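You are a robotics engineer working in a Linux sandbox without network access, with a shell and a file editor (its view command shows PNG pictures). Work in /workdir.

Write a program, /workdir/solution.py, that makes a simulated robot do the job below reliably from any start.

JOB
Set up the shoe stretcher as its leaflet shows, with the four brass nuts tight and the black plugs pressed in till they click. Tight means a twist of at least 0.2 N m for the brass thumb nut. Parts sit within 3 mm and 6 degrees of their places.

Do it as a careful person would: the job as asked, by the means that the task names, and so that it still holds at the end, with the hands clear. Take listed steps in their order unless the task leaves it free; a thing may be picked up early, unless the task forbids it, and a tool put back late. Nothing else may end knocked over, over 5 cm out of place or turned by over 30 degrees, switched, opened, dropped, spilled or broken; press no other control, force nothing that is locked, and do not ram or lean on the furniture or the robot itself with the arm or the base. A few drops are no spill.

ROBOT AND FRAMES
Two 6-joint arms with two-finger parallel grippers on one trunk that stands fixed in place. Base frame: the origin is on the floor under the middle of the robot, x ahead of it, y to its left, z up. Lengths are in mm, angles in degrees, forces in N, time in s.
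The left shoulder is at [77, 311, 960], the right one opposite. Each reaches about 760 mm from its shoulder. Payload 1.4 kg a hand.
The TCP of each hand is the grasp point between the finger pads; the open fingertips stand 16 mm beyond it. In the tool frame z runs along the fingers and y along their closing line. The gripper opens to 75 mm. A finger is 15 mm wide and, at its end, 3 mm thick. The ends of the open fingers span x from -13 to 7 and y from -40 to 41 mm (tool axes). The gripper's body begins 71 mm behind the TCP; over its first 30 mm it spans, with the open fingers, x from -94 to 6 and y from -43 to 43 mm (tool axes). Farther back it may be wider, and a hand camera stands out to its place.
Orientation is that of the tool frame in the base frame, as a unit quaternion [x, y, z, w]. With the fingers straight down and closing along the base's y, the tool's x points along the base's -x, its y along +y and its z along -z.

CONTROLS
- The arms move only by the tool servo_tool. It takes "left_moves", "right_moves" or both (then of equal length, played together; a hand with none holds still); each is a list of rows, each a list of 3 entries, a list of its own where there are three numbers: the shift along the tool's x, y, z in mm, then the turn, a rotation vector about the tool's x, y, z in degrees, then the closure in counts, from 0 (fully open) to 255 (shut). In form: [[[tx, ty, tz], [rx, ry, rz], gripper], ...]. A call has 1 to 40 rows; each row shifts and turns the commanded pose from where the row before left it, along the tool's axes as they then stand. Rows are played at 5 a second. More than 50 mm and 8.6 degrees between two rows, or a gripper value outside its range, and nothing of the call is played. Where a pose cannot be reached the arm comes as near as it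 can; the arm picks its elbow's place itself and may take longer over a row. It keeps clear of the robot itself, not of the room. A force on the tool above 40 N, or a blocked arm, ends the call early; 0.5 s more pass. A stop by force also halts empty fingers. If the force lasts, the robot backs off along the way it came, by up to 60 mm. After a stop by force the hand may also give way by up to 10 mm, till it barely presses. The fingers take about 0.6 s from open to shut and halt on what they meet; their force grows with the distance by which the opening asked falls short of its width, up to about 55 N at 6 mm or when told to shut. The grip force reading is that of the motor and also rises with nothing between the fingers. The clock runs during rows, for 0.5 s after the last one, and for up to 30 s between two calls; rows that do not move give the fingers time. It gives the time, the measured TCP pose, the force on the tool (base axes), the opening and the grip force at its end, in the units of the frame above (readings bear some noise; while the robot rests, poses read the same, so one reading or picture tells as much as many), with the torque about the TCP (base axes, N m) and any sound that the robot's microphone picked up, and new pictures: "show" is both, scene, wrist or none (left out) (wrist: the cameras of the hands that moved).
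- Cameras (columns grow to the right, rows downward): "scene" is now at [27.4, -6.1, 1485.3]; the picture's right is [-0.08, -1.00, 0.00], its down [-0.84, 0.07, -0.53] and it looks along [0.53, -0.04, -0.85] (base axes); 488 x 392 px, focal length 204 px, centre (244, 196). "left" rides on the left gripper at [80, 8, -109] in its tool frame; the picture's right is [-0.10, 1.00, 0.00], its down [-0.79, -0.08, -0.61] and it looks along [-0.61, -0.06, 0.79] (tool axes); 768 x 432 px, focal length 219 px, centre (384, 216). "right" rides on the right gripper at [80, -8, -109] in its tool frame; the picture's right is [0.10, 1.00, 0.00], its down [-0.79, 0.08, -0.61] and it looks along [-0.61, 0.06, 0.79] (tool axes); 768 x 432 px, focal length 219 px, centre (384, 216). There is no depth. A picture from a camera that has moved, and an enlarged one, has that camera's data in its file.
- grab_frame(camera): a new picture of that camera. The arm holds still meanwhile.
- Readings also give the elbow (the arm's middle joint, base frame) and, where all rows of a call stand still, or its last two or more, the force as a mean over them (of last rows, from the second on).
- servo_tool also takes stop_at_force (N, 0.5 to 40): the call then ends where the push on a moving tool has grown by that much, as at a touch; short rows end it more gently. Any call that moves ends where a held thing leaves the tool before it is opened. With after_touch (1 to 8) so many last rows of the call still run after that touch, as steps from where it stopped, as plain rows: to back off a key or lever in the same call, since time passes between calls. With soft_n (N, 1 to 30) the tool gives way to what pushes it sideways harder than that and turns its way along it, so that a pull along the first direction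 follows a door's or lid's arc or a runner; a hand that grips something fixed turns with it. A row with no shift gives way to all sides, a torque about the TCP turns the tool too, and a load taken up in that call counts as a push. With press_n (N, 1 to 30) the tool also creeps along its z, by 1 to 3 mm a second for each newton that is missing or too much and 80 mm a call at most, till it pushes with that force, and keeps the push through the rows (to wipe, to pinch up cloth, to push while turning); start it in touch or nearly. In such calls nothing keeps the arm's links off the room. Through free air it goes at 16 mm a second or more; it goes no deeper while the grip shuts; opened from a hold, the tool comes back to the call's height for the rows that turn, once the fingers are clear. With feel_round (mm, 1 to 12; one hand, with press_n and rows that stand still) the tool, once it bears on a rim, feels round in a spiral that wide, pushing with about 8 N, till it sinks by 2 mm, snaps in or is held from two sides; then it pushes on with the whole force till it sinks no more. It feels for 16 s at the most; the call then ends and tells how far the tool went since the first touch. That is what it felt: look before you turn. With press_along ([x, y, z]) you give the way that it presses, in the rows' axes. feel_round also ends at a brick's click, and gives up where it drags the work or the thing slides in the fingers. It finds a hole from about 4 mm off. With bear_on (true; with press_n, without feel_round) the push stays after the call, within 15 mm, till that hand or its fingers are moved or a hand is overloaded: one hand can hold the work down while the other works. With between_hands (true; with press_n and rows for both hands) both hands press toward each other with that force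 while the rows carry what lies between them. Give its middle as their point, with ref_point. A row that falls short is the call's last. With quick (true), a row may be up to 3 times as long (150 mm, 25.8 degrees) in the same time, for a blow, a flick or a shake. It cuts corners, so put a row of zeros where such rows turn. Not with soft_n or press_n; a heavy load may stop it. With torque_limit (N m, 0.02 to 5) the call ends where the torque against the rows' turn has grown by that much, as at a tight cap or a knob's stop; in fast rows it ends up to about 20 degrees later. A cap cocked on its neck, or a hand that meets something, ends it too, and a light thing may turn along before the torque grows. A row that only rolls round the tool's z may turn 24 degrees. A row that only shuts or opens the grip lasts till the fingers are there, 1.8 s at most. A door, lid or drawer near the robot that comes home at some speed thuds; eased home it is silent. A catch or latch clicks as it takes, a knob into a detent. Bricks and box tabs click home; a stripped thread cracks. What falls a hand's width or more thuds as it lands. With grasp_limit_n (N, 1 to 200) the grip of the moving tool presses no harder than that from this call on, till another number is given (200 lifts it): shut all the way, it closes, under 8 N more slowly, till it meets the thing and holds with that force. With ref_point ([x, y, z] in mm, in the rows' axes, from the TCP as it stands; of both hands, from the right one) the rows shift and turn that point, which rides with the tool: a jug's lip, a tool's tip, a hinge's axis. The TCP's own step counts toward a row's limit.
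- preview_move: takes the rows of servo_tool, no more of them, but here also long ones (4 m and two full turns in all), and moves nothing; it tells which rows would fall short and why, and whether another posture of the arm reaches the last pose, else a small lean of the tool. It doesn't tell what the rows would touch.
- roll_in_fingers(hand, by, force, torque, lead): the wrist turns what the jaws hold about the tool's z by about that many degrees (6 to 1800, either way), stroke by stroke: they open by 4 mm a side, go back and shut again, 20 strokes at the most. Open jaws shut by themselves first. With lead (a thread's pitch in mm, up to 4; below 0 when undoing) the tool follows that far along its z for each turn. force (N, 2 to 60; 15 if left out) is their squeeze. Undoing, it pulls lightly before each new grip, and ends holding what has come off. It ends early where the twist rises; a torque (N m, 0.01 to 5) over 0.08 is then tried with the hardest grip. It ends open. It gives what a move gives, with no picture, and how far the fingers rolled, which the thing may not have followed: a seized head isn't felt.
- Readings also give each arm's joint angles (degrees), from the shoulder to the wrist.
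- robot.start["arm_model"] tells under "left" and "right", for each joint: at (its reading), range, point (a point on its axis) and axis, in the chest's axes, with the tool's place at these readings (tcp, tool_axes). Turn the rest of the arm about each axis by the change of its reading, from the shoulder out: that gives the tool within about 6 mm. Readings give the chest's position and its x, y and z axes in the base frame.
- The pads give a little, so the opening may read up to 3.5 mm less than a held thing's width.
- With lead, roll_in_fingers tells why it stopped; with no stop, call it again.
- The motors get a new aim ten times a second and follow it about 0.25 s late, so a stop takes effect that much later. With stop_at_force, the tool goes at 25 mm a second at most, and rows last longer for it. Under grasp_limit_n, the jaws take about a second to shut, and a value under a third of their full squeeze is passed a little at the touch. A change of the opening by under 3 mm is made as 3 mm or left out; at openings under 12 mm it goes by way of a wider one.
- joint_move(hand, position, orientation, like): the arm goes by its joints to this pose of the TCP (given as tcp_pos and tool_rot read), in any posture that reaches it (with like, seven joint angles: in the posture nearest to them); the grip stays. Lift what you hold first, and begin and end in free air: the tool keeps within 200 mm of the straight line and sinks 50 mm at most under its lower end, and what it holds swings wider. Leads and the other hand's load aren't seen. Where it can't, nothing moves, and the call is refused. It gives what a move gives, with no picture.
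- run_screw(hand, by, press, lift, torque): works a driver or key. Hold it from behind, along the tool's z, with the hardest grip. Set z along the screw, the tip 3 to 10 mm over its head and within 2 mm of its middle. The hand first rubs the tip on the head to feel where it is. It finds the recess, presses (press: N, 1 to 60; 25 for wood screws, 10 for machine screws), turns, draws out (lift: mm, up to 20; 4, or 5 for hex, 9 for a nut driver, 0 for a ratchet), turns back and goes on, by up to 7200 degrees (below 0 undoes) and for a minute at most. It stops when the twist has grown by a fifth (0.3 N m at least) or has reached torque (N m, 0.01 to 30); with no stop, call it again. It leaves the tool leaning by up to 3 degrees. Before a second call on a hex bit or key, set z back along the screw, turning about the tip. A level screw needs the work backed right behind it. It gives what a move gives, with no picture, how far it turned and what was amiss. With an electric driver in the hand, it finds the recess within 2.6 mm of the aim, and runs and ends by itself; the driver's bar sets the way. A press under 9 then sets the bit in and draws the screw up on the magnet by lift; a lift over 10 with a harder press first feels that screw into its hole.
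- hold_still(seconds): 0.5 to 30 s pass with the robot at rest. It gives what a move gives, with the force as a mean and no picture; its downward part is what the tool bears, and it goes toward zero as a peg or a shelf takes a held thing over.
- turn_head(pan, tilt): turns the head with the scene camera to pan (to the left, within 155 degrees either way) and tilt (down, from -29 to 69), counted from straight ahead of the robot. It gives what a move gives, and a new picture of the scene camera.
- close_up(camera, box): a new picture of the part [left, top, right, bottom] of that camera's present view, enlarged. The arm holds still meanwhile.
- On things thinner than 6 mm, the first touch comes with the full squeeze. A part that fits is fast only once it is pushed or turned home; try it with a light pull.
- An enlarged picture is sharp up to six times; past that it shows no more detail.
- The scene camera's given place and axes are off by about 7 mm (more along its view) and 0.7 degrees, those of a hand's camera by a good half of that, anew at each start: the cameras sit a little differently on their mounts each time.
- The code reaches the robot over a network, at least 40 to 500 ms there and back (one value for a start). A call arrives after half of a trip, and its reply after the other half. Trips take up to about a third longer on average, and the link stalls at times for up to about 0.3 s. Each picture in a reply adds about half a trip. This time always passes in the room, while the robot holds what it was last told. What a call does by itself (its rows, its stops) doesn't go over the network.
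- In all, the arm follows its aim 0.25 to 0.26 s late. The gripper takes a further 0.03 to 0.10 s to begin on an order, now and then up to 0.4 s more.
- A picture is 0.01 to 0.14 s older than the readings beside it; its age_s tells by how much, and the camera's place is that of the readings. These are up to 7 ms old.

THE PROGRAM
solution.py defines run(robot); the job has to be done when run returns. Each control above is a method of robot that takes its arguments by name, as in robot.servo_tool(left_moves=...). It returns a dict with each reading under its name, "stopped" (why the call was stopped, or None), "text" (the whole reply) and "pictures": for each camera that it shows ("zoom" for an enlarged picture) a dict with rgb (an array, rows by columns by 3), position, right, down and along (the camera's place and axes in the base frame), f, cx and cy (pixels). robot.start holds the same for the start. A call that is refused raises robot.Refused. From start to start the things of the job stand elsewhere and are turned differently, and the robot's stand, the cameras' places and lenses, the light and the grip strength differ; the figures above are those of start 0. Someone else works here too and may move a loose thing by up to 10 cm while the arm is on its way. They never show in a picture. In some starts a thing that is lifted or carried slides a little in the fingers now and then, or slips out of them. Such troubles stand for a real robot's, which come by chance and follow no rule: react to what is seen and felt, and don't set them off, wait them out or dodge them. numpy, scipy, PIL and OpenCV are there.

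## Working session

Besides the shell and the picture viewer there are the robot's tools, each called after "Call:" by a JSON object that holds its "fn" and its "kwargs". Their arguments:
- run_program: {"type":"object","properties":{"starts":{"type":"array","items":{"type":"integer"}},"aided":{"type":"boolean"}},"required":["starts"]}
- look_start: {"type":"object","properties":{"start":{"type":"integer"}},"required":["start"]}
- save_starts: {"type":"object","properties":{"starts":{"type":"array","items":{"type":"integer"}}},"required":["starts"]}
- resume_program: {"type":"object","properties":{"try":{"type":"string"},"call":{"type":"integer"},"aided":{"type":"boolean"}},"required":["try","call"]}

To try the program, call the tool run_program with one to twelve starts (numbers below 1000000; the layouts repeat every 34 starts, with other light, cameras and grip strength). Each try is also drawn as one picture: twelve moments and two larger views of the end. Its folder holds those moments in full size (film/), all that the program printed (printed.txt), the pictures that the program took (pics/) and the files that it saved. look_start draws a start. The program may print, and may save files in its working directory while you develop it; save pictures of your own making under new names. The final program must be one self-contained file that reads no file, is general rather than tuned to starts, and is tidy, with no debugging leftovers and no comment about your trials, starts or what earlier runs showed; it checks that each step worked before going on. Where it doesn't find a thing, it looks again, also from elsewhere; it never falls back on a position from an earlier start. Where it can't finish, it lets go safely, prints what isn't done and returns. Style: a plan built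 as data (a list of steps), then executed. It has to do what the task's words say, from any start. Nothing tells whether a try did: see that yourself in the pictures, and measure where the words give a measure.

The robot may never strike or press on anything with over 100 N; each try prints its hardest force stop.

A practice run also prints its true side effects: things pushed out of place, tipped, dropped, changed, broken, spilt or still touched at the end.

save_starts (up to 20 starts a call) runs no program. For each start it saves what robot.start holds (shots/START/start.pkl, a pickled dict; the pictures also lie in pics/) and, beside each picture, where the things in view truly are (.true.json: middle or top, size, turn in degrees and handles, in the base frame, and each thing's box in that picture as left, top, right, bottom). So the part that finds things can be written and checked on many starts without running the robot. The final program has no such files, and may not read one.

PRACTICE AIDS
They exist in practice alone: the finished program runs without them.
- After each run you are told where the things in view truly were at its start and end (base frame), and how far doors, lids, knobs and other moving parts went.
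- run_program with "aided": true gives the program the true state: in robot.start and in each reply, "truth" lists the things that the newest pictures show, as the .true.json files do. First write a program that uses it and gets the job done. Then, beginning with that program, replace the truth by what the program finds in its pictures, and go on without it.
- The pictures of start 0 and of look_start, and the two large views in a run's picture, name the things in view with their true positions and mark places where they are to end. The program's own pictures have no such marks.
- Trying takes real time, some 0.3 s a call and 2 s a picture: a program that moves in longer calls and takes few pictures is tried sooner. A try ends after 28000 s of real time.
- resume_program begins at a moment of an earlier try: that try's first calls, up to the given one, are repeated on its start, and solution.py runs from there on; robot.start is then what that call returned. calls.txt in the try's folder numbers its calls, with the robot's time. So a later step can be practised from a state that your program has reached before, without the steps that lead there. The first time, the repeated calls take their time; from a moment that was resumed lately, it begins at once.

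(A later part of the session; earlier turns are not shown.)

```bash
cd /workdir && cat src/g_plans.py
```

```text
# ---------------------------------------------------------------- planning grasps and ways

ROOM_COST = np.array([np.inf, 14, 6, 3, 1.6, 1, .5, .25, .1, 0])
OPENINGS = ((15, .2), (11, .5), (8, 1), (5.5, 2.5))
REGRASP, QUARTER_TURN, HOVER = 2.5, 8., 40.
# How far from a shoulder the fingers can still get behind a part.
REACH = 728.
BITE, PAD = (-2, 0, 9), [(4, 0, 13), (-4, 0, 13), (4, 0, 5), (-9, 0, 5)]
TILTS, ROUGH_TILTS = np.arange(-30, 56, 5), (-28, -15, -5, 10, 25, 40, 50, 55)
# Where along a part its sides are gripped, and how far above its underside the fingertips end.
GRIPS = {"heel riser": ((14, 4, 28), (2.5,)), "heel block": ((14, 4, 28), (12, 19)), "instep block": ((10, 2), (3,)),
         "wedge": ((-8, 8), (9, 15)), "inner toe": ((62, 50, 74, 6), (8, 13)), "outer toe": ((45, 56, 34, 6), (8, 13))}


def square_holds(kind):
    """Firm holds on a resting part: x, y, the fingers' heading, their tilts, the tips' height, and a cost."""
    if kind == "nut":
        return [(x, 0, 0, TILTS, low, .4 * (x != 0) + .6 * (low > 4)) for x in (0, -4, 3) for low in (3.5, 6.5)]
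    if kind == "plug":
        return [(-6, 0, 180, (-35, -33), 2.2, 0), (-1, 0, 0, (48, 52, 55), 2.2, .5)]
    xs, lows = GRIPS[kind.replace("left ", "").replace("right ", "")]
    solid = SHAPES[kind].solids[0]
    rim, found = solid.samples[(solid.samples[:, 2] < .1) & (np.abs(solid.along[:, 0]) > .7)], []
    for rank, x in enumerate(xs):
        near = rim[np.abs(rim[:, 0] - x) < 7]
        slope, y = np.mean([np.polyfit(side[:, 0] - x, side[:, 1], 1) for side in (near[near[:, 1] > 0], near[near[:, 1] < 0])], 0)
        found += [(x, y, np.degrees(slope) + back, TILTS, low, .3 * rank + .4 * (low > lows[0]))
                  for back in (0, 180) for low in lows[:1 if SHAPES[kind].centre[0] - x > 30 else 2]]
    if kind == "wedge":
        found += [(9.5, 0, yaw, TILTS, low, .4 * (low > lows[0]) - .5) for yaw in (90, 270) for low in lows]
    middle = SHAPES[kind].centre
    return [(x - middle[0], y - middle[1], *rest, cost + 3 * ramp(middle[0] - x, 30, 50)) for x, y, *rest, cost in found]


def rough_holds(kind):
    """Holds that only serve to move a part to a better place: as above, and a sideways lean."""
    lowest = {"plug": 2.5, "nut": 3.5}.get(kind) or square_holds(kind)[0][4]
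    ends = (0, -5) if kind == "plug" else (0, -5, 5) if kind == "nut" else (0, -7, 7, -14, 14)
    variants = [*product(ends, (0,), (0, 3.5)), *product((0,), (12, -12) if kind == "plug" else (12, -12, 24, -24), (0,))]
    yaws = {"nut": [0], "plug": range(0, 360, 15), "wedge": range(0, 360, 15), "instep block": range(0, 360, 15)}.get(
        kind, [back + skew for back in (0, 180) for skew in (-24, -12, 0, 12, 24)])
    for yaw, (ahead, aside, higher) in product(yaws, variants):
        skew = min(abs(wrap(2 * yaw)) / 2, 12 + abs(wrap(4 * yaw)) / 4)
        cost = .3 + min(skew / 6, 3) + abs(aside) / 4 + abs(ahead) / 5 + higher / 3.5
        if kind != "instep block" or ahead >= 0 or skew <= 15:
            yield (*(ahead * turn("z", yaw)[:2, 0]), yaw, ROUGH_TILTS, lowest + higher, cost, aside)
    if "heel" in kind:
        yield from ((0, 0, yaw, TILTS, lowest, 7, 0) for yaw in (90, 270))


def turning_holds(points):
    """Holds on a part that lies the wrong way up, across wherever it is narrowest."""
    yaws, top = np.arange(0, 360, 5), points[:, 2].max()
    lengths, widths = np.ptp(at(turn("z", -yaws), points), axis=1).T[:2]
    narrow = (widths < ndimage.minimum_filter(widths, 5, mode="wrap") + .02) & (widths < 66)
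    for yaw, length in zip(yaws[narrow], lengths[narrow]):
        for ahead, low in product((0, -.2, .2), {2.5, max(top / 2 - 5, 2.5), max(top - 14, 2.5)}):
            yield (*(ahead * min(length, 70) * turn("z", yaw)[:2, 0]), yaw, (-35, -25, -10, 10, 25, 40, 52), low, 3 * abs(ahead), 0)


class Grasps:
    """The poses of the tool in a part's frame that grip it as it lies; a firm one is square enough to fit the part with."""

    def __init__(self, kind, tip=np.eye(4)):
        lying, rows = RESTING[kind] @ tip, []
        points = at(lying, SURFACES[kind])
        if lean(tip) > 1:
            holds = [(*hold, False) for hold in turning_holds(points)]
        else:
            holds = [(*hold, 0, True) for hold in square_holds(kind)] + [(*hold, False) for hold in rough_holds(kind)]
        for x, y, yaw, tilts, low, cost, aside, firm in holds:
            place = shift(x, y) @ turn("z", yaw)
            local, rough = at(inv(place), points), not firm and kind != "plug"
            across = local[np.abs(local[:, 0]) < 35, 1]
            width = np.ptp(across) + 10 * np.radians(abs(aside)) * (kind != "plug")
            for hand in turn("x", aside) @ hand_pose(0, np.array(tilts)):
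                lowest = at(hand, box((-5, 6.5), (-width / 2 - 8, width / 2 + 8), (16,)))[:, 2].min()
                bite = at(hand, BITE)
                pose = place @ shift(-bite[0], (across.min() + across.max()) / 2 - bite[1], low - lowest) @ hand
                grasp = inv(lying) @ pose
                # The part slips away if it is much wider elsewhere than between the pads.
                pads = at(grasp, PAD) + np.multiply.outer((0, -3, 3), (inv(lying) @ place)[:3, 0])[:, None]
                chords = SHAPES[kind].solids[0].chords(pads, grasp[:3, 1]).max(1)
                slips = chords[0] < width - 5 if lean(tip) > 1 else ramp(chords.max() - chords[0], 1.2, 2.2) * rough
                # The wedge is squeezed out of fingers that point toward its wide end.
                slips = max(slips, ramp(-grasp[0, 2], .46, .67) * (kind == "wedge"))
                if at(pose, (0, 0, 16))[2] < points[:, 2].max() - 5:
                    rows.append((grasp, width, cost + 15 * slips, firm))
        self.pose, self.width, self.cost, self.firm = (np.array(column) for column in zip(*rows))


SURFACES = {kind: np.vstack([np.vstack([solid.points, solid.samples[::3], solid.centre]) for solid in shape.solids])
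            for kind, shape in SHAPES.items()}
GRASPS = {kind: Grasps(kind) for kind in NEEDED}


def catches(kind, seat):
    """The heights above its seat at which a part can catch on a pin or on the edge of a hole."""
    if kind == "plug":
        return [9.1]
    if "toe" in kind:
        return [PIN_TOP, PIN_TOP - 6]
    return [top - seat[2, 3] for top in (POST_TOP, 46, DOWEL_TOP)[:1 if kind == "nut" else 3]]


def spins(kind, seated):
    """The turns about its own axis that leave a part as it is, as far as a grasp goes."""
    return turn("z", np.arange(0, 360, 15. if seated else 10.) if kind == "nut" or kind == "plug" and seated else np.zeros(1))


def assess(arm, relief, tools, width, rise=HOVER):
    """What it costs to come straight down to each tool pose, and how wide the fingers should be there."""
    cost, gap = np.full(tools.shape[:-2], np.inf), np.zeros(tools.shape[:-2])
    q = arm.calibration.joints(tools)
    ok = within(q) & (tools[..., 2, 2] < -.2)
    above = q.copy()
    above[ok] = arm.calibration.joints(shift(z=rise) @ tools[ok])
    ok &= within(above)
    width = np.broadcast_to(width, ok.shape)
    for k in np.array_split(np.argwhere(ok), ok.sum() // 1000 + 1):
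        k = tuple(k.T)
        frames = arm.calibration.frames(q[k])
        body = ROOM_COST[body_room(arm, relief, frames)]
        reach = np.linalg.norm(finger_points(0.)[:, ::2], axis=1)
        gaps = np.minimum([width[k] + more for more, _ in OPENINGS], 75)
        fingers = [ROOM_COST[relief.room(at(frames[6], finger_points(wide)), 1 + reach / 50, ramp(reach, 40, 200))]
                   + extra + 3 * ramp(wide - width[k], more, 0) + np.where(wide < width[k] + 2, np.inf, 0)
                   for wide, (more, extra) in zip(gaps, OPENINGS)]
        limits = np.minimum(np.minimum(q[k], above[k]) - LOWEST, HIGHEST - np.maximum(q[k], above[k]))
        cramped = 2 * ramp(limits[:, 2:], 14, 3).max(1) + 3 * ramp(np.minimum(q[k], above[k])[:, 2], 50, 32)
        steep = (np.degrees(np.arccos(np.clip(-frames[6][:, 2, 2], -1, 1))) / 55) ** 2 + .3 * frames[6][:, 2, 0].clip(0)
        gap[k] = np.take_along_axis(gaps, np.argmin(fingers, 0)[None], 0)[0]
        own = ROOM_COST[own_room(arm, q[k] + lag(arm.sign, q[k], np.tanh(2 * (q[k] - above[k]))), gap[k])]
        cost[k] = np.maximum(body + np.min(fingers, 0), own) + cramped + steep
    for failed in arm.shunned:
        like = (tools[..., :3, :3] * failed[:3, :3]).sum((-1, -2)) > 1 + 2 * np.cos(np.radians(20))
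        cost += 3 * (like & (np.linalg.norm((tools - failed)[..., :3, 3], axis=-1) < 25))
    return cost, gap


def best_spin(arm, relief, kind, poses, grasps, widths, seated=False):
    """For each pose of a part and each grasp: the cost, the tool's pose and the opening."""
    tools = poses[:, None, None] @ spins(kind, seated)[:, None] @ grasps
    if seated:
        cost, gap = assess(arm, relief, shift(z=4 * (kind == "plug")) @ tools, widths, max(HOVER, catches(kind, poses[0])[0] + 25))
    else:
        cost, gap = assess(arm, relief, tools, widths)
    i, j = np.indices((len(poses), len(grasps)))
    k = cost.argmin(1)
    return cost[i, k, j], tools[i, k, j], gap[i, k, j]


def grip_costs(room, relief, part):
    """What it costs to take a part where it lies, by arm and grasp."""
    grasps = GRASPS[part.kind]
    return np.array([best_spin(arm, relief, part.kind, part.pose[None], inv(part.tip) @ grasps.pose, grasps.width)[0][0]
                     for arm in room.arms]) + grasps.cost


class Route:
    """The cheapest way of a part to its goal: which hand takes it how, and where it may be set down on the way.

    The goal is a seat, or several places on the table. Reluctance is an added cost for each arm."""

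    def __init__(self, room, relief, part, goal, reluctance=(0, 0)):
        kind, grasps = part.kind, GRASPS[part.kind]
        holds = inv(part.tip) @ grasps.pose

        def costs(poses, wanted, holds=grasps.pose, seated=False):
            """By arm, pose and grasp."""
            table = np.full((len(room.arms), len(poses), len(grasps.cost)), np.inf)
            for arm, row, k in zip(room.arms, table, np.broadcast_to(wanted, table.shape[::2])):
                if k.any():
                    row[:, k] = best_spin(arm, relief, kind, poses, holds[k], grasps.width[k], seated)[0]
            return table

        def cheapest(table, count):
            return np.isfinite(table) & (table <= np.sort(table, None)[count])

        def laying():
            return (costs(shift(z=3) @ self.stops, cheapest(take, 30), holds) + self.rest[:, None]).min(1, initial=np.inf)

        take = grip_costs(room, relief, part) + np.array(reluctance)[:, None]
        if goal.ndim == 3:
            self.stops, self.rest = goal, costs(goal, grasps.firm & (grasps.cost < .3)).min((0, 2))
            total = take + laying()
        else:
            self.stops, self.rest = np.zeros((0, 4, 4)), np.zeros(0)
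            fit = costs(goal[None], grasps.firm, seated=True)[:, 0] + grasps.cost
            total = take + (fit if lean(part.tip) < 1 else np.inf)
        if goal.ndim == 2 and total.min() > 3 + REGRASP and np.isfinite(take).any():
            stops = room.stops(relief, kind)
            rest = (costs(stops, cheapest(fit, 7)) + grasps.cost + fit[:, None]).min((0, 2)) + REGRASP
            best = np.argsort(rest)[:40]
            self.stops, self.rest = stops[best], rest[best]
            total = np.minimum(total, take + laying())
            for stride, enough in ((len(stops) // 45 * 2 + 1, 6 + 2 * REGRASP), (1, 25)):
                if total.min() > enough:
                    k = np.r_[best[:15], np.arange(len(stops))[::stride]]
                    self.stops, self.rest = stops[k], rest[k]
                    legs = costs(self.stops, grasps.cost < .4)
                    for _ in range(2):
                        onward = (legs + self.rest[:, None]).min(1, keepdims=True, initial=np.inf)
                        self.rest = np.minimum(self.rest, (legs + onward).min((0, 2)) + REGRASP)
                    total = np.minimum(total, take + laying())
        a, g = np.unravel_index(total.argmin(), total.shape)
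        self.cost, self.arm, self.grasp, self.width = total[a, g], room.arms[a], holds[g], grasps.width[g]
        self.firm, self.take = grasps.firm[g] and lean(part.tip) < 1, take.min()
        _, self.tool, self.gap = (x[0, 0] for x in best_spin(self.arm, relief, kind, part.pose[None], holds[g, None], self.width))


def releases(arm, kind, grasp, width):
    """With each of DOWNS pointing down: what it costs to let go of a part, and how high over the table it then is."""
    hand = at(grasp, np.vstack([finger_points(width + OPENINGS[2][0]), hand_points(arm)]))
    height = np.maximum((hand @ DOWNS.T).max(0) + 6 - (SHAPES[kind].points @ DOWNS.T).max(0), 3)
    aside, ahead = (DOWNS @ grasp[:3, 1:3]).T
    cost = QUARTER_TURN * LIES[kind].turns + (height + LIES[kind].drop) / 6 + 2 * np.abs(aside)
    return np.where(ahead > .3, cost, np.inf), height


class Turn:
    """The cheapest way to take a part that lies the wrong way up, so that it can be let go nearer to its proper side."""

    firm, stops, rest, take = False, (), 0., np.inf

    def __init__(self, room, relief, part, reluctance):
        grasps = Grasps(part.kind, part.tip)
        tools = part.pose @ grasps.pose
        costs, gaps = np.swapaxes([assess(arm, relief, tools, grasps.width) for arm in room.arms], 0, 1)
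        costs += grasps.cost + np.array(reluctance)[:, None]
        for g in np.flatnonzero(np.isfinite(costs).any(0)):
            costs[:, g] += releases(room.arms[0], part.kind, grasps.pose[g], grasps.width[g])[0].min() - QUARTER_TURN
        a, g = np.unravel_index(costs.argmin(), costs.shape)
        self.cost, self.arm, self.tool, self.gap = costs[a, g], room.arms[a], tools[g], gaps[a, g]
        self.grasp, self.width = grasps.pose[g], grasps.width[g]


def tips_on(point, tilts):
    """Tool poses that set the lowest edge of the shut fingertips on a point."""
    hands = hand_pose(np.arange(0, 360, 15.)[:, None], np.array(tilts, float)).reshape(-1, 4, 4)
    tips = 16 * hands[:, :3, 2] + (2 + 2 * ramp(-hands[:, 2, :1], .25, .55)) * hands[:, :3, 0]
    tips[:, 2] = at(hands, [(-2.8, 0, 16), (5, 0, 16)])[..., 2].min(1)
    return shift(*(point - tips).T) @ hands


class Drag:
    """The cheapest way to slide a part toward a place where it can be gripped, with a finger over its edge or in a hole."""

    COST, SHUT = 9., -3.
    WAYS = (turn("z", np.arange(0, 360, 15.))[:, None, :3, 0] * np.array([25, 45, 70, 100, 140, 190])[:, None]).reshape(-1, 3)

    def __init__(self, room, relief, part, reluctance=(0, 0)):
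        self.cost, self.arm, self.gap = np.inf, room.arms[0], 0.
        contacts = [*self.over_edge(part), *self.in_holes(part)]
        tools, pulls, places, costs, strokes = (np.concatenate(column) for column in zip(*contacts))
        ways, grasps, levers = self.free_ways(room, relief, part), GRASPS[part.kind], places - part.middle()
        k = grasps.cost < 4
        ends = shift(*ways.T) @ part.pose @ inv(part.tip)
        onward = np.min([(best_spin(arm, relief, part.kind, ends, grasps.pose[k], grasps.width[k])[0] + grasps.cost[k]).min(1)
                         for arm in room.arms], 0) + np.linalg.norm(ways, axis=1) / 40 + self.COST
        for arm, added in zip(room.arms, reluctance):
            first = assess(arm, relief, tools, self.SHUT, 25)[0] + costs
            for rest, way in sorted(zip(onward + added, ways), key=lambda pair: pair[0]):
                askew = 1 - pulls @ unit(way)
                askew = np.where(askew < .2, 10 * askew + np.abs(np.cross(levers, unit(way))[:, 2]) / 5, np.inf)
                easy = np.argsort(first + askew)[:12]
                if rest + (first + askew).min() < self.cost:
                    path = shift(*np.linspace(0 * way, way, 9).T)[:, None] @ tools[easy]
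                    cost = rest + (askew + costs)[easy] + assess(arm, relief, path, self.SHUT, 25)[0].max(0)
                    if cost.min() < self.cost:
                        best = easy[cost.argmin()]
                        self.cost, self.arm, self.tool = cost.min(), arm, tools[best]
                        self.way = unit(way) * min(np.linalg.norm(way), strokes[best])

    @staticmethod
    def over_edge(part):
        """Tool poses with a finger's back on the part; how each pulls, where it touches, its cost and its longest stroke.

        A flat finger only rolls a plug, and must stop before its tip gets over it."""
        points = at(part.pose, SURFACES[part.kind])
        for side, (x, y, z) in product((1, -1), ((-4, 5.3, 4), (-1, 3.7, 11))):
            hands = hand_pose(np.arange(0, 360, 7.5)[:, None], np.arange(14, 72, 4.)).reshape(-1, 4, 4) @ turn("z", 90 * side)
            faces = at(hands, [(0, -.98 * side, .19)])[:, 0]
            depth = faces @ points.T
            touching = ramp(depth - depth.min(1, keepdims=True), 2.5, 0)
            touched = touching @ points / touching.sum(1, keepdims=True)
            touched += faces * (depth.min(1) - (touched * faces).sum(1))[:, None]
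            flat = ramp(180 - lean(hands), 55, 70)
            strokes = np.where((flat > .3) & (part.kind == "plug"), 2 * (17 - z), np.inf)
            yield shift(*touched.T) @ hands @ shift(-x, y * side, -z), unit(faces * (1, 1, 0)), touched, 4 * flat + (z - 4) / 2, strokes

    @staticmethod
    def in_holes(part):
        """The same with a corner of the fingertips in one of the part's holes."""
        tips = finger_points(0.)[finger_points(0.)[:, 2] > 14]
        for (x, y, radius), roll in product(part.shape.holes, (0, 35, -35, 65, -65)):
            if radius > 4 and not part.tumbled():
                hands = hand_pose(np.arange(0, 360, 7.5)[:, None], np.arange(28, 66, 6.)).reshape(-1, 4, 4) @ turn("z", roll)
                corners = at(hands, tips)
                corners = corners[np.arange(len(hands)), corners[..., 2].argmin(1)]
                mouth, pulls = at(part.pose, (x, y, part.shape.top(x) - 1)), -unit(hands[:, :3, 2] * (1, 1, 0))
                foot = ((at(part.pose, part.shape.points) - mouth) @ pulls.T).max(0)
                costs = 2 + 3 * ramp(foot, 25, 8) + 3 * (abs(roll) > 50)
                yield shift(*(mouth - 1.5 * pulls - corners).T) @ hands, pulls, mouth + 0 * pulls, costs, 70 + 0 * foot

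    def free_ways(self, room, relief, part):
        points = at(part.pose, SURFACES[part.kind])
        points = points - 2 * unit(points - part.middle()) + np.linspace(0, 1, 12)[:, None, None, None] * self.WAYS[:, None]
        overlaps = (relief.heights.ravel()[relief.cells(points)] > 10 * TABLE + 20).sum(-1)
        safe = room.inside(part.middle() + self.WAYS) >= min(room.inside(part.middle()) - 4, 40)
        return self.WAYS[(overlaps <= overlaps[0]).all(0) & (overlaps[-1] == 0) & safe]


class Rake:
    """A sweep with the straight side of a toe half, held so, that brings a part from beyond reach toward an arm.

    The toe half follows path, turned inward as far as the arm allows; met are the loose parts in its way."""

    def __init__(self, room, part, toe, grasp):
        arm, relief = min(room.arms, key=lambda arm: arm.distance(part.middle())), room.relief(*room.loose(*NEEDED))
        front = toe.shape.points[toe.shape.points[:, 0] > 100]
        edge = max(front[:, 1], key=abs)
        side, body = np.sign(edge), at(part.pose, SURFACES[part.kind]) - part.middle() * (1, 1, 0)
        places, path, angles = [part.middle() * (1, 1, 0)], [], np.arange(4, 45, 2.)
        while not path or arm.distance(places[-1]) > REACH - 12 and len(path) < 36:
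            facings = shift(*places[-1]) @ turn("z", arm.bearing(places[-1]) + side * angles)
            along, across = np.moveaxis(body @ facings[:, :3, :2] * (1, side), -1, 0)
            poses = facings @ shift(.4 * along.max(1) + 18 - front[:, 0].max(), side * across.min(1) - edge, TABLE + 2)
            k = (assess(arm, relief, poses @ grasp, 30.)[0] - angles / 4).argmin()
            path += [poses[k] @ shift(y=-9 * side)] * (not path) + [poses[k]]
            places.append(at(facings[k], (0, 5 * side, 0)))
            angles = angles[k] + np.arange(-1, 3.)
        self.toe, self.path, self.way = toe, np.array(path), places[-1] - places[0]
        swept = np.vstack([*at(self.path[::2], SURFACES[toe.kind]), *(body + place + (0, 0, 2) for place in places[::2]),
                           *at(self.path[::2] @ grasp, np.vstack([hand_points(arm), finger_points(30.)]))])
        self.met = [other for other in room.loose(*NEEDED) if other not in (part, toe)
                    and np.linalg.norm(swept - other.middle(), axis=1).min() < other.shape.radius + 10]
        self.cost = (assess(arm, relief, self.path @ grasp, 30.)[0].max() + ROOM_COST[relief.room(swept[None], 0, 0)[0]]
                     + 4 * len(self.met) + len(path) / 3 + (0 if room.inside(places[-1]) > 30 else np.inf))


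def best_rake(room, part):
    """The cheapest rake, with what it takes to fetch its toe half by the heel; None if there is none."""
    rakes = []
    for toe in room.loose(*(kind for kind in NEEDED if "toe" in kind and kind != part.kind)):
        grasps = GRASPS[toe.kind].pose[GRASPS[toe.kind].firm]
        rake = Rake(room, part, toe, grasps[(at(grasps, [(0, 0, -100)])[:, 0] @ (-1, 0, .1)).argmax()])
        if np.isfinite(rake.cost):
            rake.cost += Route(room, room.relief(toe, *rake.met), toe, rake.path[0]).cost
        rakes += [rake] if np.isfinite(rake.cost) else []
    return min(rakes, key=lambda rake: rake.cost, default=None)


def best_move(room, relief, part, goal, reluctance=(0, 0)):
    route = Turn(room, relief, part, reluctance) if part.tumbled() else Route(room, relief, part, goal, reluctance)
    if route.take < 6 or route.cost < Drag.COST + 4 + 4 * (part.kind == "plug") or rise(part.kind, part.pose @ inv(part.tip)) > 1:
        return route
    return min(route, Drag(room, relief, part, reluctance), key=lambda move: move.cost)


def in_the_way(room, part, seat, cost):
    """The loose parts without which a part could be brought to its seat for clearly less than this cost."""
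    def distance(other):
        return np.linalg.norm(other.middle() - part.middle()) - other.shape.radius

    def cost_without(others):
        return best_move(room, room.relief(part, *others), part, seat).cost

    near = [other for other in room.loose(*NEEDED) if other is not part and distance(other) < 200]
    least = cost_without(near)
    if not least < cost - 6:
        return []
    for other in sorted(near, key=distance, reverse=True):
        if len(near) > 1 and cost_without(set(near) - {other}) < least + 2.5:
            near.remove(other)
    return near


def hand_room(arm, relief, q, gap, held):
    """The margins that the hand, and the points that it holds, keep on their way at these joint angles."""
    frames = arm.calibration.frames(q)
    fingers = relief.room(at(frames[6], np.vstack([finger_points(gap), held])), 3, 1)
    return np.where(within(q, 1), np.min([fingers, body_room(arm, relief, frames), own_room(arm, q, gap)], 0), -1)


def plan_way(arm, relief, end, gap, held):
    """Joint angles from where the arm stands to end: straight up, low over or round whatever is between, and straight down."""
    def climb(q):
        tool = arm.calibration.frames(q)[6]
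        path = arm.calibration.joints(shift(z=np.arange(0, 170, 10.)) @ tool)
        path += q - path[0] if within(path[0], -5) else 0
        path[0] = q
        room = np.minimum(hand_room(arm, relief, np.nan_to_num(path), gap, held), len(Relief.MARGINS))
        room[1:][np.cumsum(~within(path[1:], 1)) > 0] = -2
        return path[:room.argmax() + 1], max(room.max(), 0)

    def drawn_in(q, radius):
        tool = arm.calibration.frames(q)[6]
        inward = (arm.shoulder() - tool[:3, 3]) * (1, 1, 0)
        nearer = arm.calibration.joints(shift(*inward * max(1 - radius / np.linalg.norm(inward), 0)) @ tool)
        return nearer if within(nearer, 5) else q

    def cross(corners, spare):
        """The way through these corners, lifted by the shoulder where it has to be, and its greatest height."""
        lifts = np.arange(0, 60, 2.)[:, None] * (0, -1, 0, 0, 0, 0)
        path = np.vstack([corners[:1], *(arm.swing_path(a, b, 15) for a, b in zip(corners, corners[1:]))])
        way = np.arange(len(path))
        wanted = np.minimum(np.minimum(first + way // 2, last + way[::-1] // 2), len(Relief.MARGINS)) - spare
        clear = np.array([hand_room(arm, relief, q + lifts, gap, held) for q in path]) >= wanted[:, None]
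        lift = np.where(clear.any(1), clear.argmax(1), np.inf)
        lift = (lift[:, None] - np.maximum(np.abs(way[:, None] - way) - 1, 0)).max(0)
        if not (np.isfinite(lift).all() and clear[way, lift.astype(int)].all()):
            return None, np.inf
        path = path + lifts[lift.astype(int)]
        return path, arm.calibration.frames(path)[6][:, 2, 3].max()

    (up, first), (down, last) = climb(arm.q), climb(end)
    ends = np.array([up[-1], down[-1]])
    low = max(arm.calibration.frames(ends)[6][:, 2, 3].max() + 20, 125)
    detours = [[], *([drawn_in(q, radius) for q in ends] for radius in (500, 420, 340)), [np.r_[q[0], PARKED[1:4], q[4:]] for q in ends]]
    for spare in (0, 2, 4, 9):
        over, least = None, np.inf
        for detour in detours:
            path, height = cross(np.array([ends[0], *detour, ends[1]]), spare) if least > low else (None, np.inf)
            if height < least - 15:
                over, least = path, height
        if over is not None:
            return np.vstack([up[1:][::-2][::-1], arm.swing_path(up[-1], over[0]), over[1:][::-2][::-1],
                              arm.swing_path(over[-1], down[-1]), down[:-1][::2][::-1]])
    raise Trouble("no way for the hand was found")
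```

```bash
cd /workdir && cat src/h_job.py src/z_plan.py
```

```text
# ---------------------------------------------------------------- looking

NOTHING = np.zeros((0, 3))
# Places of the hand over the plate (x, outward, z, inward heading, tilt) from which it is calibrated.
CALIBRATION_VIEWS = ((-120, 90, 170, 20, 15), (-40, 100, 130, 45, 25), (-60, 60, 130, 100, 15), (0, 160, 110, 80, 35),
                     (0, 90, 120, 0, 35), (-90, 40, 110, -40, 20), (-130, 70, 110, 0, -10), (-60, 120, 110, 0, 45))


def note(*words):
    pass


def widths_for(doubt):
    deviation = np.sqrt(doubt[:3, :3].trace() + 4 * doubt[3:, 3:].trace())
    return [width for width in (40, 28, 20, 14, 9, 6, 3) if width < 2.5 * deviation + 3] + [1.5, 1]


class Eyes:
    """Keeps the knowledge of the room and the arms' calibration up to date."""

    def __init__(self, robot):
        self.link = Link(robot)
        self.arms = list(self.link.arms.values())
        for arm in self.arms:
            arm.white = white_of(robot.start["pictures"][arm.name]["rgb"])
        self.room = self.head = None

    def travel(self, arm, q, held=NOTHING, without=None, rest=2):
        """Takes the arm to joint angles q round everything known, with the other arm out of the way."""
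        for other in self.arms:
            if other is not arm:
                self.park(other)
        if not within(q, 0):
            raise Trouble("the place is out of reach")
        if np.abs(q - arm.q).max() > 25:
            arm.bias, arm.misses = np.zeros(3), 0
        for _ in range(3):
            stopped = arm.send(arm.lead(plan_way(arm, self.room.relief(without), q, max(arm.gap, 1.), held)), rest=rest)
            if stopped:
                raise Trouble(stopped)
            miss = untwist(inv(links(arm.sign, q)[6]) @ arm.measured)
            if np.linalg.norm(miss[:3]) < 12 and np.linalg.norm(miss[3:]) < 2.5:
                return
            note("travel missed", miss)
            arm.relax()
        raise Trouble("the arm did not get to its place")

    def park(self, arm):
        if np.abs(arm.q - PARKED).max() > 6:
            way = plan_way(arm, self.room.relief(), PARKED, max(arm.gap, 1.), NOTHING) if self.room else arm.swing_path(arm.q, PARKED)
            arm.send(arm.lead(way))

    def overview(self):
        for arm in self.arms:
            self.park(arm)
        self.link.call("turn_head", pan=2, tilt=60)
        return View(self.link.overview(SEARCHED))

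    def survey(self):
        view = self.overview()
        plate = find_plate(view)
        if plate is None:
            raise Trouble("the base plate was not found")
        self.head, plate = inv(plate), view.given @ plate
        robot = inv(shift(*plate[:2, 3], 757) @ turn("z", heading(plate)))
        for arm in self.arms:
            arm.calibration.base = robot
        self.room = Room(find_slab(view, self.head, robot), self.arms, table_plan(view, self.head))
        self.take_in(find_parts(view, self.head, ways_to_lie(SHAPES), *self.room.bounds()))
        self.room.survey()

    def missing(self):
        return [kind for kind in SHAPES if sum(part.kind == kind for part in self.room.parts) < STOCK[kind]]

    def take_in(self, found, least=SURE, most=99):
        """Adds newly found parts as far as the kit has them.

        Places where something new has turned up are trusted; those beyond reach, or looked at in vain, are doubted."""
        def merit(part):
            far = ramp(self.room.remoteness(part), 750, 800)
            return (part.merit + .3 * any(np.linalg.norm(place - part.middle()[:2]) < 25 for place in newcomers) - .5 * far
                    - .55 * sum(np.linalg.norm((place - part.middle())[:2]) < 12 for place in self.room.denied))

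        newcomers = self.room.newcomers() if self.room.upset else []
        supported, count = self.room.support(), len(self.room.parts)
        for part in sorted(found, key=merit, reverse=True):
            if merit(part) > least and part.kind in self.missing() and supported(part) and len(self.room.parts) < count + most:
                self.room.parts.append(part)

    def cover(self, arm, without=None):
        """What may stand in the way of the hand camera's view."""
        world = inv(arm.camera())
        return [(hand_shape(arm.gap + 1), inv(arm.calibration.camera())), (SLAB, world @ self.room.robot @ shift(3)),
                *((part.shape, world @ part.pose) for part in self.room.parts if part is not without)]

    def see_plate(self, arm, view, least=.3):
        calibration, guess = arm.calibration, inv(arm.camera())
        doubt = carried(calibration.camera_doubt(arm.q, arm.play), guess)
        fit = track(view, PLATE, guess, doubt, self.cover(arm), widths_for(doubt))
        note("plate", fit.share, fit.holes, fit.length, untwist(inv(arm.tool()) @ inv(calibration.camera() @ fit.pose)))
        if fit.share > least and fit.length > 300 * least:
            calibration.learn(arm.q, arm.play, fit)
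            return True
        return False

    def calibrate(self, side):
        arm = self.link.arms[side]
        calibration, good = arm.calibration, 0
        arm.set_grip(75)
        for x, y, z, yaw, tilt in CALIBRATION_VIEWS:
            poses = shift(x - np.arange(0, 200, 20.), -arm.sign * y, z) @ hand_pose(arm.sign * yaw, tilt)
            q = calibration.joints(poses)
            q = q[within(q, 8)]
            q = q[hand_room(arm, self.room.relief(), q, 75., NOTHING) == len(Relief.MARGINS)]
            if len(q):
                self.travel(arm, q[0], rest=4)
                view = arm.look()
                good += self.see_plate(arm, view, .5)
                tool = inv(calibration.camera())
                doubt = carried(calibration.doubt[18:24, 18:24], tool) + spread(.3, .3, .3, .1, .1, .1)
                fit = track(view, fingers_shape(arm.gap), tool, doubt, [(Shape([Solid(PALM)]), tool)], (8, 5, 3, 1.5, 1))
                if fit.share > .5:
                    calibration.learn_fingers(fit)
        if good < 4:
            raise Trouble(f"the {arm.name} hand's camera could not be calibrated")

    def close_look(self, arm, part, margin):
        return arm.look(at(part.pose, part.shape.centre) + box((-1, 1), (-1, 1), (-.6, .6)) * (.75 * part.shape.radius + margin))

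    def see_loose(self, arm, part, least=.78):
        """Refines a loose part's pose, and which way up it lies; tells whether the part is there."""
        view, camera, cover = self.close_look(arm, part, 16), arm.camera(), self.cover(arm, part)
        flat, tip, fit = settle(view, camera, part.kind, part.pose @ inv(part.tip), cover, (12, 8, 5, 3, 1.5, 1, 1), part.tip)
        (*place, yaw), level = spot(part.kind, flat), shift(z=rise(part.kind, flat))
        choices, rivals = [(flat, tip, fit)], []
        if part.kind == "plug" and fit.share > .1 and (fit.share < .8 or part.ambiguous):
            rivals = list(product(map(tipped, (0, 30, 68, 90)), range(0, 360, 30)))
        elif part.kind in self.room.upset:
            rivals = [(other, yaw) for other in (np.eye(4), *LIES[part.kind].tips) if other[2, 2] * tip[2, 2] < -.9]
        for tip, yaw in rivals:
            guess = level @ resting(part.kind, *place, yaw)
            choices.append(settle(view, camera, part.kind, guess, cover, (7, 4, 2.5, 1.5, 1), tip))
        merits = [fit.share - lean(tip) / 2000 + .08 * (part.kind != "plug") * fit.length / part.shape.radius for _, tip, fit in choices]
        flat, tip, fit = choices[np.argmax(merits)]
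        note("rival", np.array(merits[:2]) * 100)
        if rivals and part.kind == "plug":
            part.ambiguous = any(merit > max(merits) - .08 and (a @ b)[:3, 2] @ (flat @ tip)[:3, 2] < .5
                                 for merit, (a, b, _) in zip(merits, choices))
        note("loose", part.kind, fit.share, fit.holes, fit.length / part.shape.radius, float(lean(tip)), np.subtract(spot(part.kind, flat), spot(part.kind, part.pose @ inv(part.tip))))
        seen = fit.share + .15 * (fit.holes > .8) > least and fit.length > 2 * part.shape.radius
        if seen:
            part.pose, part.tip = flat @ tip, tip
        return seen

    def see_held(self, arm, part, grasp):
        """The tool's pose in the frame of the part that it holds, or None. A slide in the fingers must show clearly."""
        part.pose = arm.tool() @ inv(grasp)
        view, mount, best = self.close_look(arm, part, 10), arm.calibration.camera(), None
        firm, slid = (carried(spread(*deviations), inv(grasp)) for deviations in ((1.5, .7, 1.5, 1.5, 2.5, 2), (6, 1, 6, 3, 12, 6)))
        for doubt, widths in ((firm, (2.5, 1.5, 1, 1)), (firm, widths_for(firm / 9)), (slid, widths_for(slid / 9))):
            fit = track(view, part.shape, inv(grasp @ mount), doubt, self.cover(arm, part), widths)
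            note("held", part.kind, fit.share, fit.holes, untwist(inv(grasp) @ inv(mount @ fit.pose)))
            if best is None or fit.share > best.share + .06 and (fit.share > .92 or best.share < .42):
                best = fit
        # The polished wedge mirrors what is round it, which hides much of its outline.
        return inv(mount @ best.pose) if best.share > (.25 if part.kind == "wedge" else .42) else None

    def see_fitted(self, arm, part):
        """How far a part sits above where it was put; looks from elsewhere before it gives the part up."""
        doubt = spread(.5, .5, 3, 1, 1, .01) if part.kind in ("plug", "nut") else spread(1.2, 1.2, 3, 2, 2, 2)
        for again in (False, True):
            arm = again and self.look_over(part.middle()) or arm
            view = self.close_look(arm, part, 16)
            for height in (1.5, 9, 17, 27, 35, 47):
                fit = track(view, part.shape, inv(arm.camera()) @ shift(z=height) @ part.pose, doubt, self.cover(arm, part),
                            (6, 4, 2.5, 1.5, 1))
                off = untwist(inv(part.pose) @ arm.camera() @ fit.pose)
                note("fitted", part.kind, fit.share, fit.holes, fit.length, off)
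                if fit.share > (.45 if height < 2 else .65) and np.linalg.norm(off[:2]) < 5:
                    return off[2] - 1.5
        self.room.lose(part)
        raise Trouble(f"the {part.kind} is not on its seat")

    def look_over(self, point):
        """Brings a hand's camera high over a point, to a new place each time; gives the arm, or None if none gets there."""
        hands = hand_pose(np.arange(0, 360, 30.)[:, None], np.arange(-25, 56, 10.)).reshape(-1, 4, 4)
        relief, choices = self.room.relief(), []
        for arm, (spot_seen, added) in product(self.arms, (((0, -90, 220), 0), ((0, -150, 235), 2.5))):
            tools = shift(*(point - at(hands @ arm.calibration.mount, [spot_seen])[:, 0]).T) @ hands
            eyes = (tools @ arm.calibration.mount)[:, :3, 3]
            robot = inv(self.room.robot)
            hidden = [SLAB.solids[0].hides(eye, at(robot, [point]), 20.)[0] for eye in at(robot, eyes)]
            cost = assess(arm, relief, tools, 58., 0)[0] + 8 * (1 - unit(eyes - point)[:, 2]) + 5. * np.array(hidden)
            choices.append((cost.min() + added + (np.abs(arm.q - PARKED).max() < 6) / 2, arm, tools[cost.argmin()]))
        cost, arm, tool = min(choices, key=lambda choice: choice[0])
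        if not np.isfinite(cost):
            return None
        arm.shunned.append(tool)
        self.travel(arm, arm.calibration.joints(tool), rest=3)
        return arm

    def find_round(self, arm, point, kinds, *without):
        """The parts that a hand's camera finds round a point, on the table or on other things."""
        view = arm.look(point + box((-140, 140), (-140, 140), (0,)))
        return find_parts(view, arm.camera(), ways_to_lie(kinds, self.room.upset), point[:2] - 125, point[:2] + 125, self.cover(arm)[:2],
                          [part for part in self.room.parts if part not in without], self.room.support(*without))

    def find_again(self, part, fallen=False):
        """Looks for a part from high over the place where it was; tells whether it has moved."""
        place, tip = part.middle(), part.tip
        arm = self.look_over(place)
        if fallen or not (arm and self.see_loose(arm, part)):
            found = self.find_round(arm, place, [part.kind], part) if arm else []
            note("round", [(round(float(x.merit), 2), round(float(lean(x.tip))), x.middle() - place) for x in found[:3]])
            if found:
                best = max(found, key=lambda other: other.merit - np.linalg.norm(other.middle() - place) / 400)
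                part.pose, part.tip, part.ambiguous = best.pose, best.tip, best.ambiguous
            if not found or not self.see_loose(arm, part, .6):
                self.room.lose(part)
                raise Trouble(f"the {part.kind} is not seen where it was")
        return np.linalg.norm(part.middle() - place) > 10 or lean(inv(tip) @ part.tip) > 1

    def scan(self, places):
        """Looks for missing parts round these places with the hands' cameras."""
        found = []
        for x, y in places:
            point, kinds = np.array([x, y, TABLE]), [kind for kind in self.missing() if kind in NEEDED]
            arm = kinds and self.look_over(point)
            if arm:
                found += self.find_round(arm, point, kinds)
                self.take_in(found)
        self.room.survey()
        return found

    def scan_front(self):
        """Scans along the robot's front, where the head's camera does not see."""
        return self.scan(at(self.room.robot, box((200,), (0, -190, 190, -380, 380), (0,)))[:, :2])

    def search(self, kind=None):
        """Looks everywhere for missing parts; doubtful finds count only if they are of this kind and there is no other."""
        view = self.overview()
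        places = [place[:2] for place in self.room.lost]
        self.room.plan, self.room.lost = table_plan(view, self.head), []
        self.room.survey()
        found = find_parts(view, self.head, ways_to_lie(self.missing()), *self.room.bounds(), known=self.room.parts)
        self.take_in(found)
        self.room.survey()
        note("newcomers", *self.room.newcomers(), "lost", *places)
        found += self.scan(self.room.newcomers() + places) + self.scan_front() + self.scan(box((-80, 70), (-70, 70), (0,))[:, :2])
        self.take_in([part for part in found if part.kind == kind], SURE if self.room.loose(kind) else .85, 1)
        self.room.survey()
        if kind and not self.room.loose(kind):
            self.room.denied = []
            raise Trouble(f"no {kind} was found")


# ---------------------------------------------------------------- the job

Step = namedtuple("Step", "title action arguments")
BOTH = (("left", 1), ("right", -1))


def both(action, kind, x, y, z, title):
    """The same step for the left and the right stretcher."""
    return [Step(f"{title} ({side} stretcher)", action, (kind.format(side), shift(x, sign * y, z))) for side, sign in BOTH]


def in_turn(*lists):
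    return [step for steps in zip(*lists) for step in steps]


BLOCKS = [*both("slide_on", "instep block", INSTEP_POST, STRETCHER, 26, "fit the instep block"),
          *both("slide_on", "heel block", HEEL_POST, STRETCHER, 12, "fit the heel block")]
PLAN = [
    Step("find the plate and the parts", "survey", ()),
    *(Step(f"calibrate the {side} hand", "calibrate", (side,)) for side, _ in BOTH),
    Step("look for hidden parts", "scan_front", ()),
    Step("rake in what lies out of reach", "bring_in", ()),
    *both("slide_on", "heel riser", HEEL_POST, STRETCHER, 0, "fit the heel riser"),
    *both("slide_on", "wedge", INSTEP_POST, STRETCHER, 0, "fit the spreader wedge"),
    *both("slide_on", "{} inner toe", *INNER_PIN, 0, "fit the inner toe half"),
    *both("slide_on", "{} outer toe", *OUTER_PIN, 0, "fit the outer toe half"),
    *(step for half, x, y in (("inner", 64.2, 39.7), ("outer", 56.3, 95)) for step in in_turn(
        both("plug_in", "plug", x, y, 26, f"stand a plug in the {half} toe half"),
        both("press_home", "plug", x, y, 26, f"press the {half} plug till it clicks"))),
    Step("move the nuts that the blocks would shut in", "make_room", ("nut", [step.arguments for step in BLOCKS])),
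    *BLOCKS,
    *(step for post, x in (("instep", INSTEP_POST), ("heel", HEEL_POST)) for step in in_turn(
        both("slide_on", "nut", x, STRETCHER, 53.5, f"slip a nut over the {post} post"),
        both("tighten", "nut", x, STRETCHER, 46, f"tighten the {post} nut"))),
]


class Job(Hands):
    """Carries out steps, and gets the hands free again when one goes wrong."""

    ATTEMPTS = 12

    def attempt(self, title, action, *arguments):
        """Tells whether an action went through, and prints why if it did not."""
        try:
            action(*arguments)
            return True
        except (Trouble, self.link.robot.Refused, ValueError, LookupError, cv2.error) as trouble:
            print(f"{title}: {trouble}")
            note("TROUBLE", title, trouble, *[__import__("traceback").format_exc()] * (not isinstance(trouble, Trouble)))
            return False

    def do(self, step):
        for _ in range(self.ATTEMPTS):
            self.aim = None
            if self.attempt(step.title, getattr(self, step.action), *step.arguments):
                return True
            self.recover()
            if self.hold:
                break
        return False

    def recover(self):
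        """Notes the pose that has failed, lays down what is held and opens the fingers."""
        for lay_down in (self.set_down, self.set_down, self.set_down, self.put_back, self.put_back):
            hold = self.hold
            if hold and hold.arm.gap < .5 * hold.width:
                hold.part.pose, self.hold, self.aim = hold.pose(), None, None
                self.room.lose(hold.part)
            if self.aim:
                (arm, tool), self.aim = self.aim, None
                arm.shunned.append(tool)
            if self.hold and self.attempt(f"lay down the {hold.part.kind}", lay_down):
                self.aim = None
        for arm in self.arms:
            if arm.grip == 255 and not self.hold:
                arm.set_grip(arm.gap + 12)

    def withdraw(self):
        for arm in self.arms:
            self.attempt(f"park the {arm.name} arm", self.park, arm)


def run(robot):
    job, steps = Job(robot), list(PLAN)
    while steps and job.do(steps[0]):
        steps.pop(0)
    job.withdraw()
    print("Not done: " + "; ".join(step.title for step in steps) if steps else "The shoe stretcher is set up.")
```

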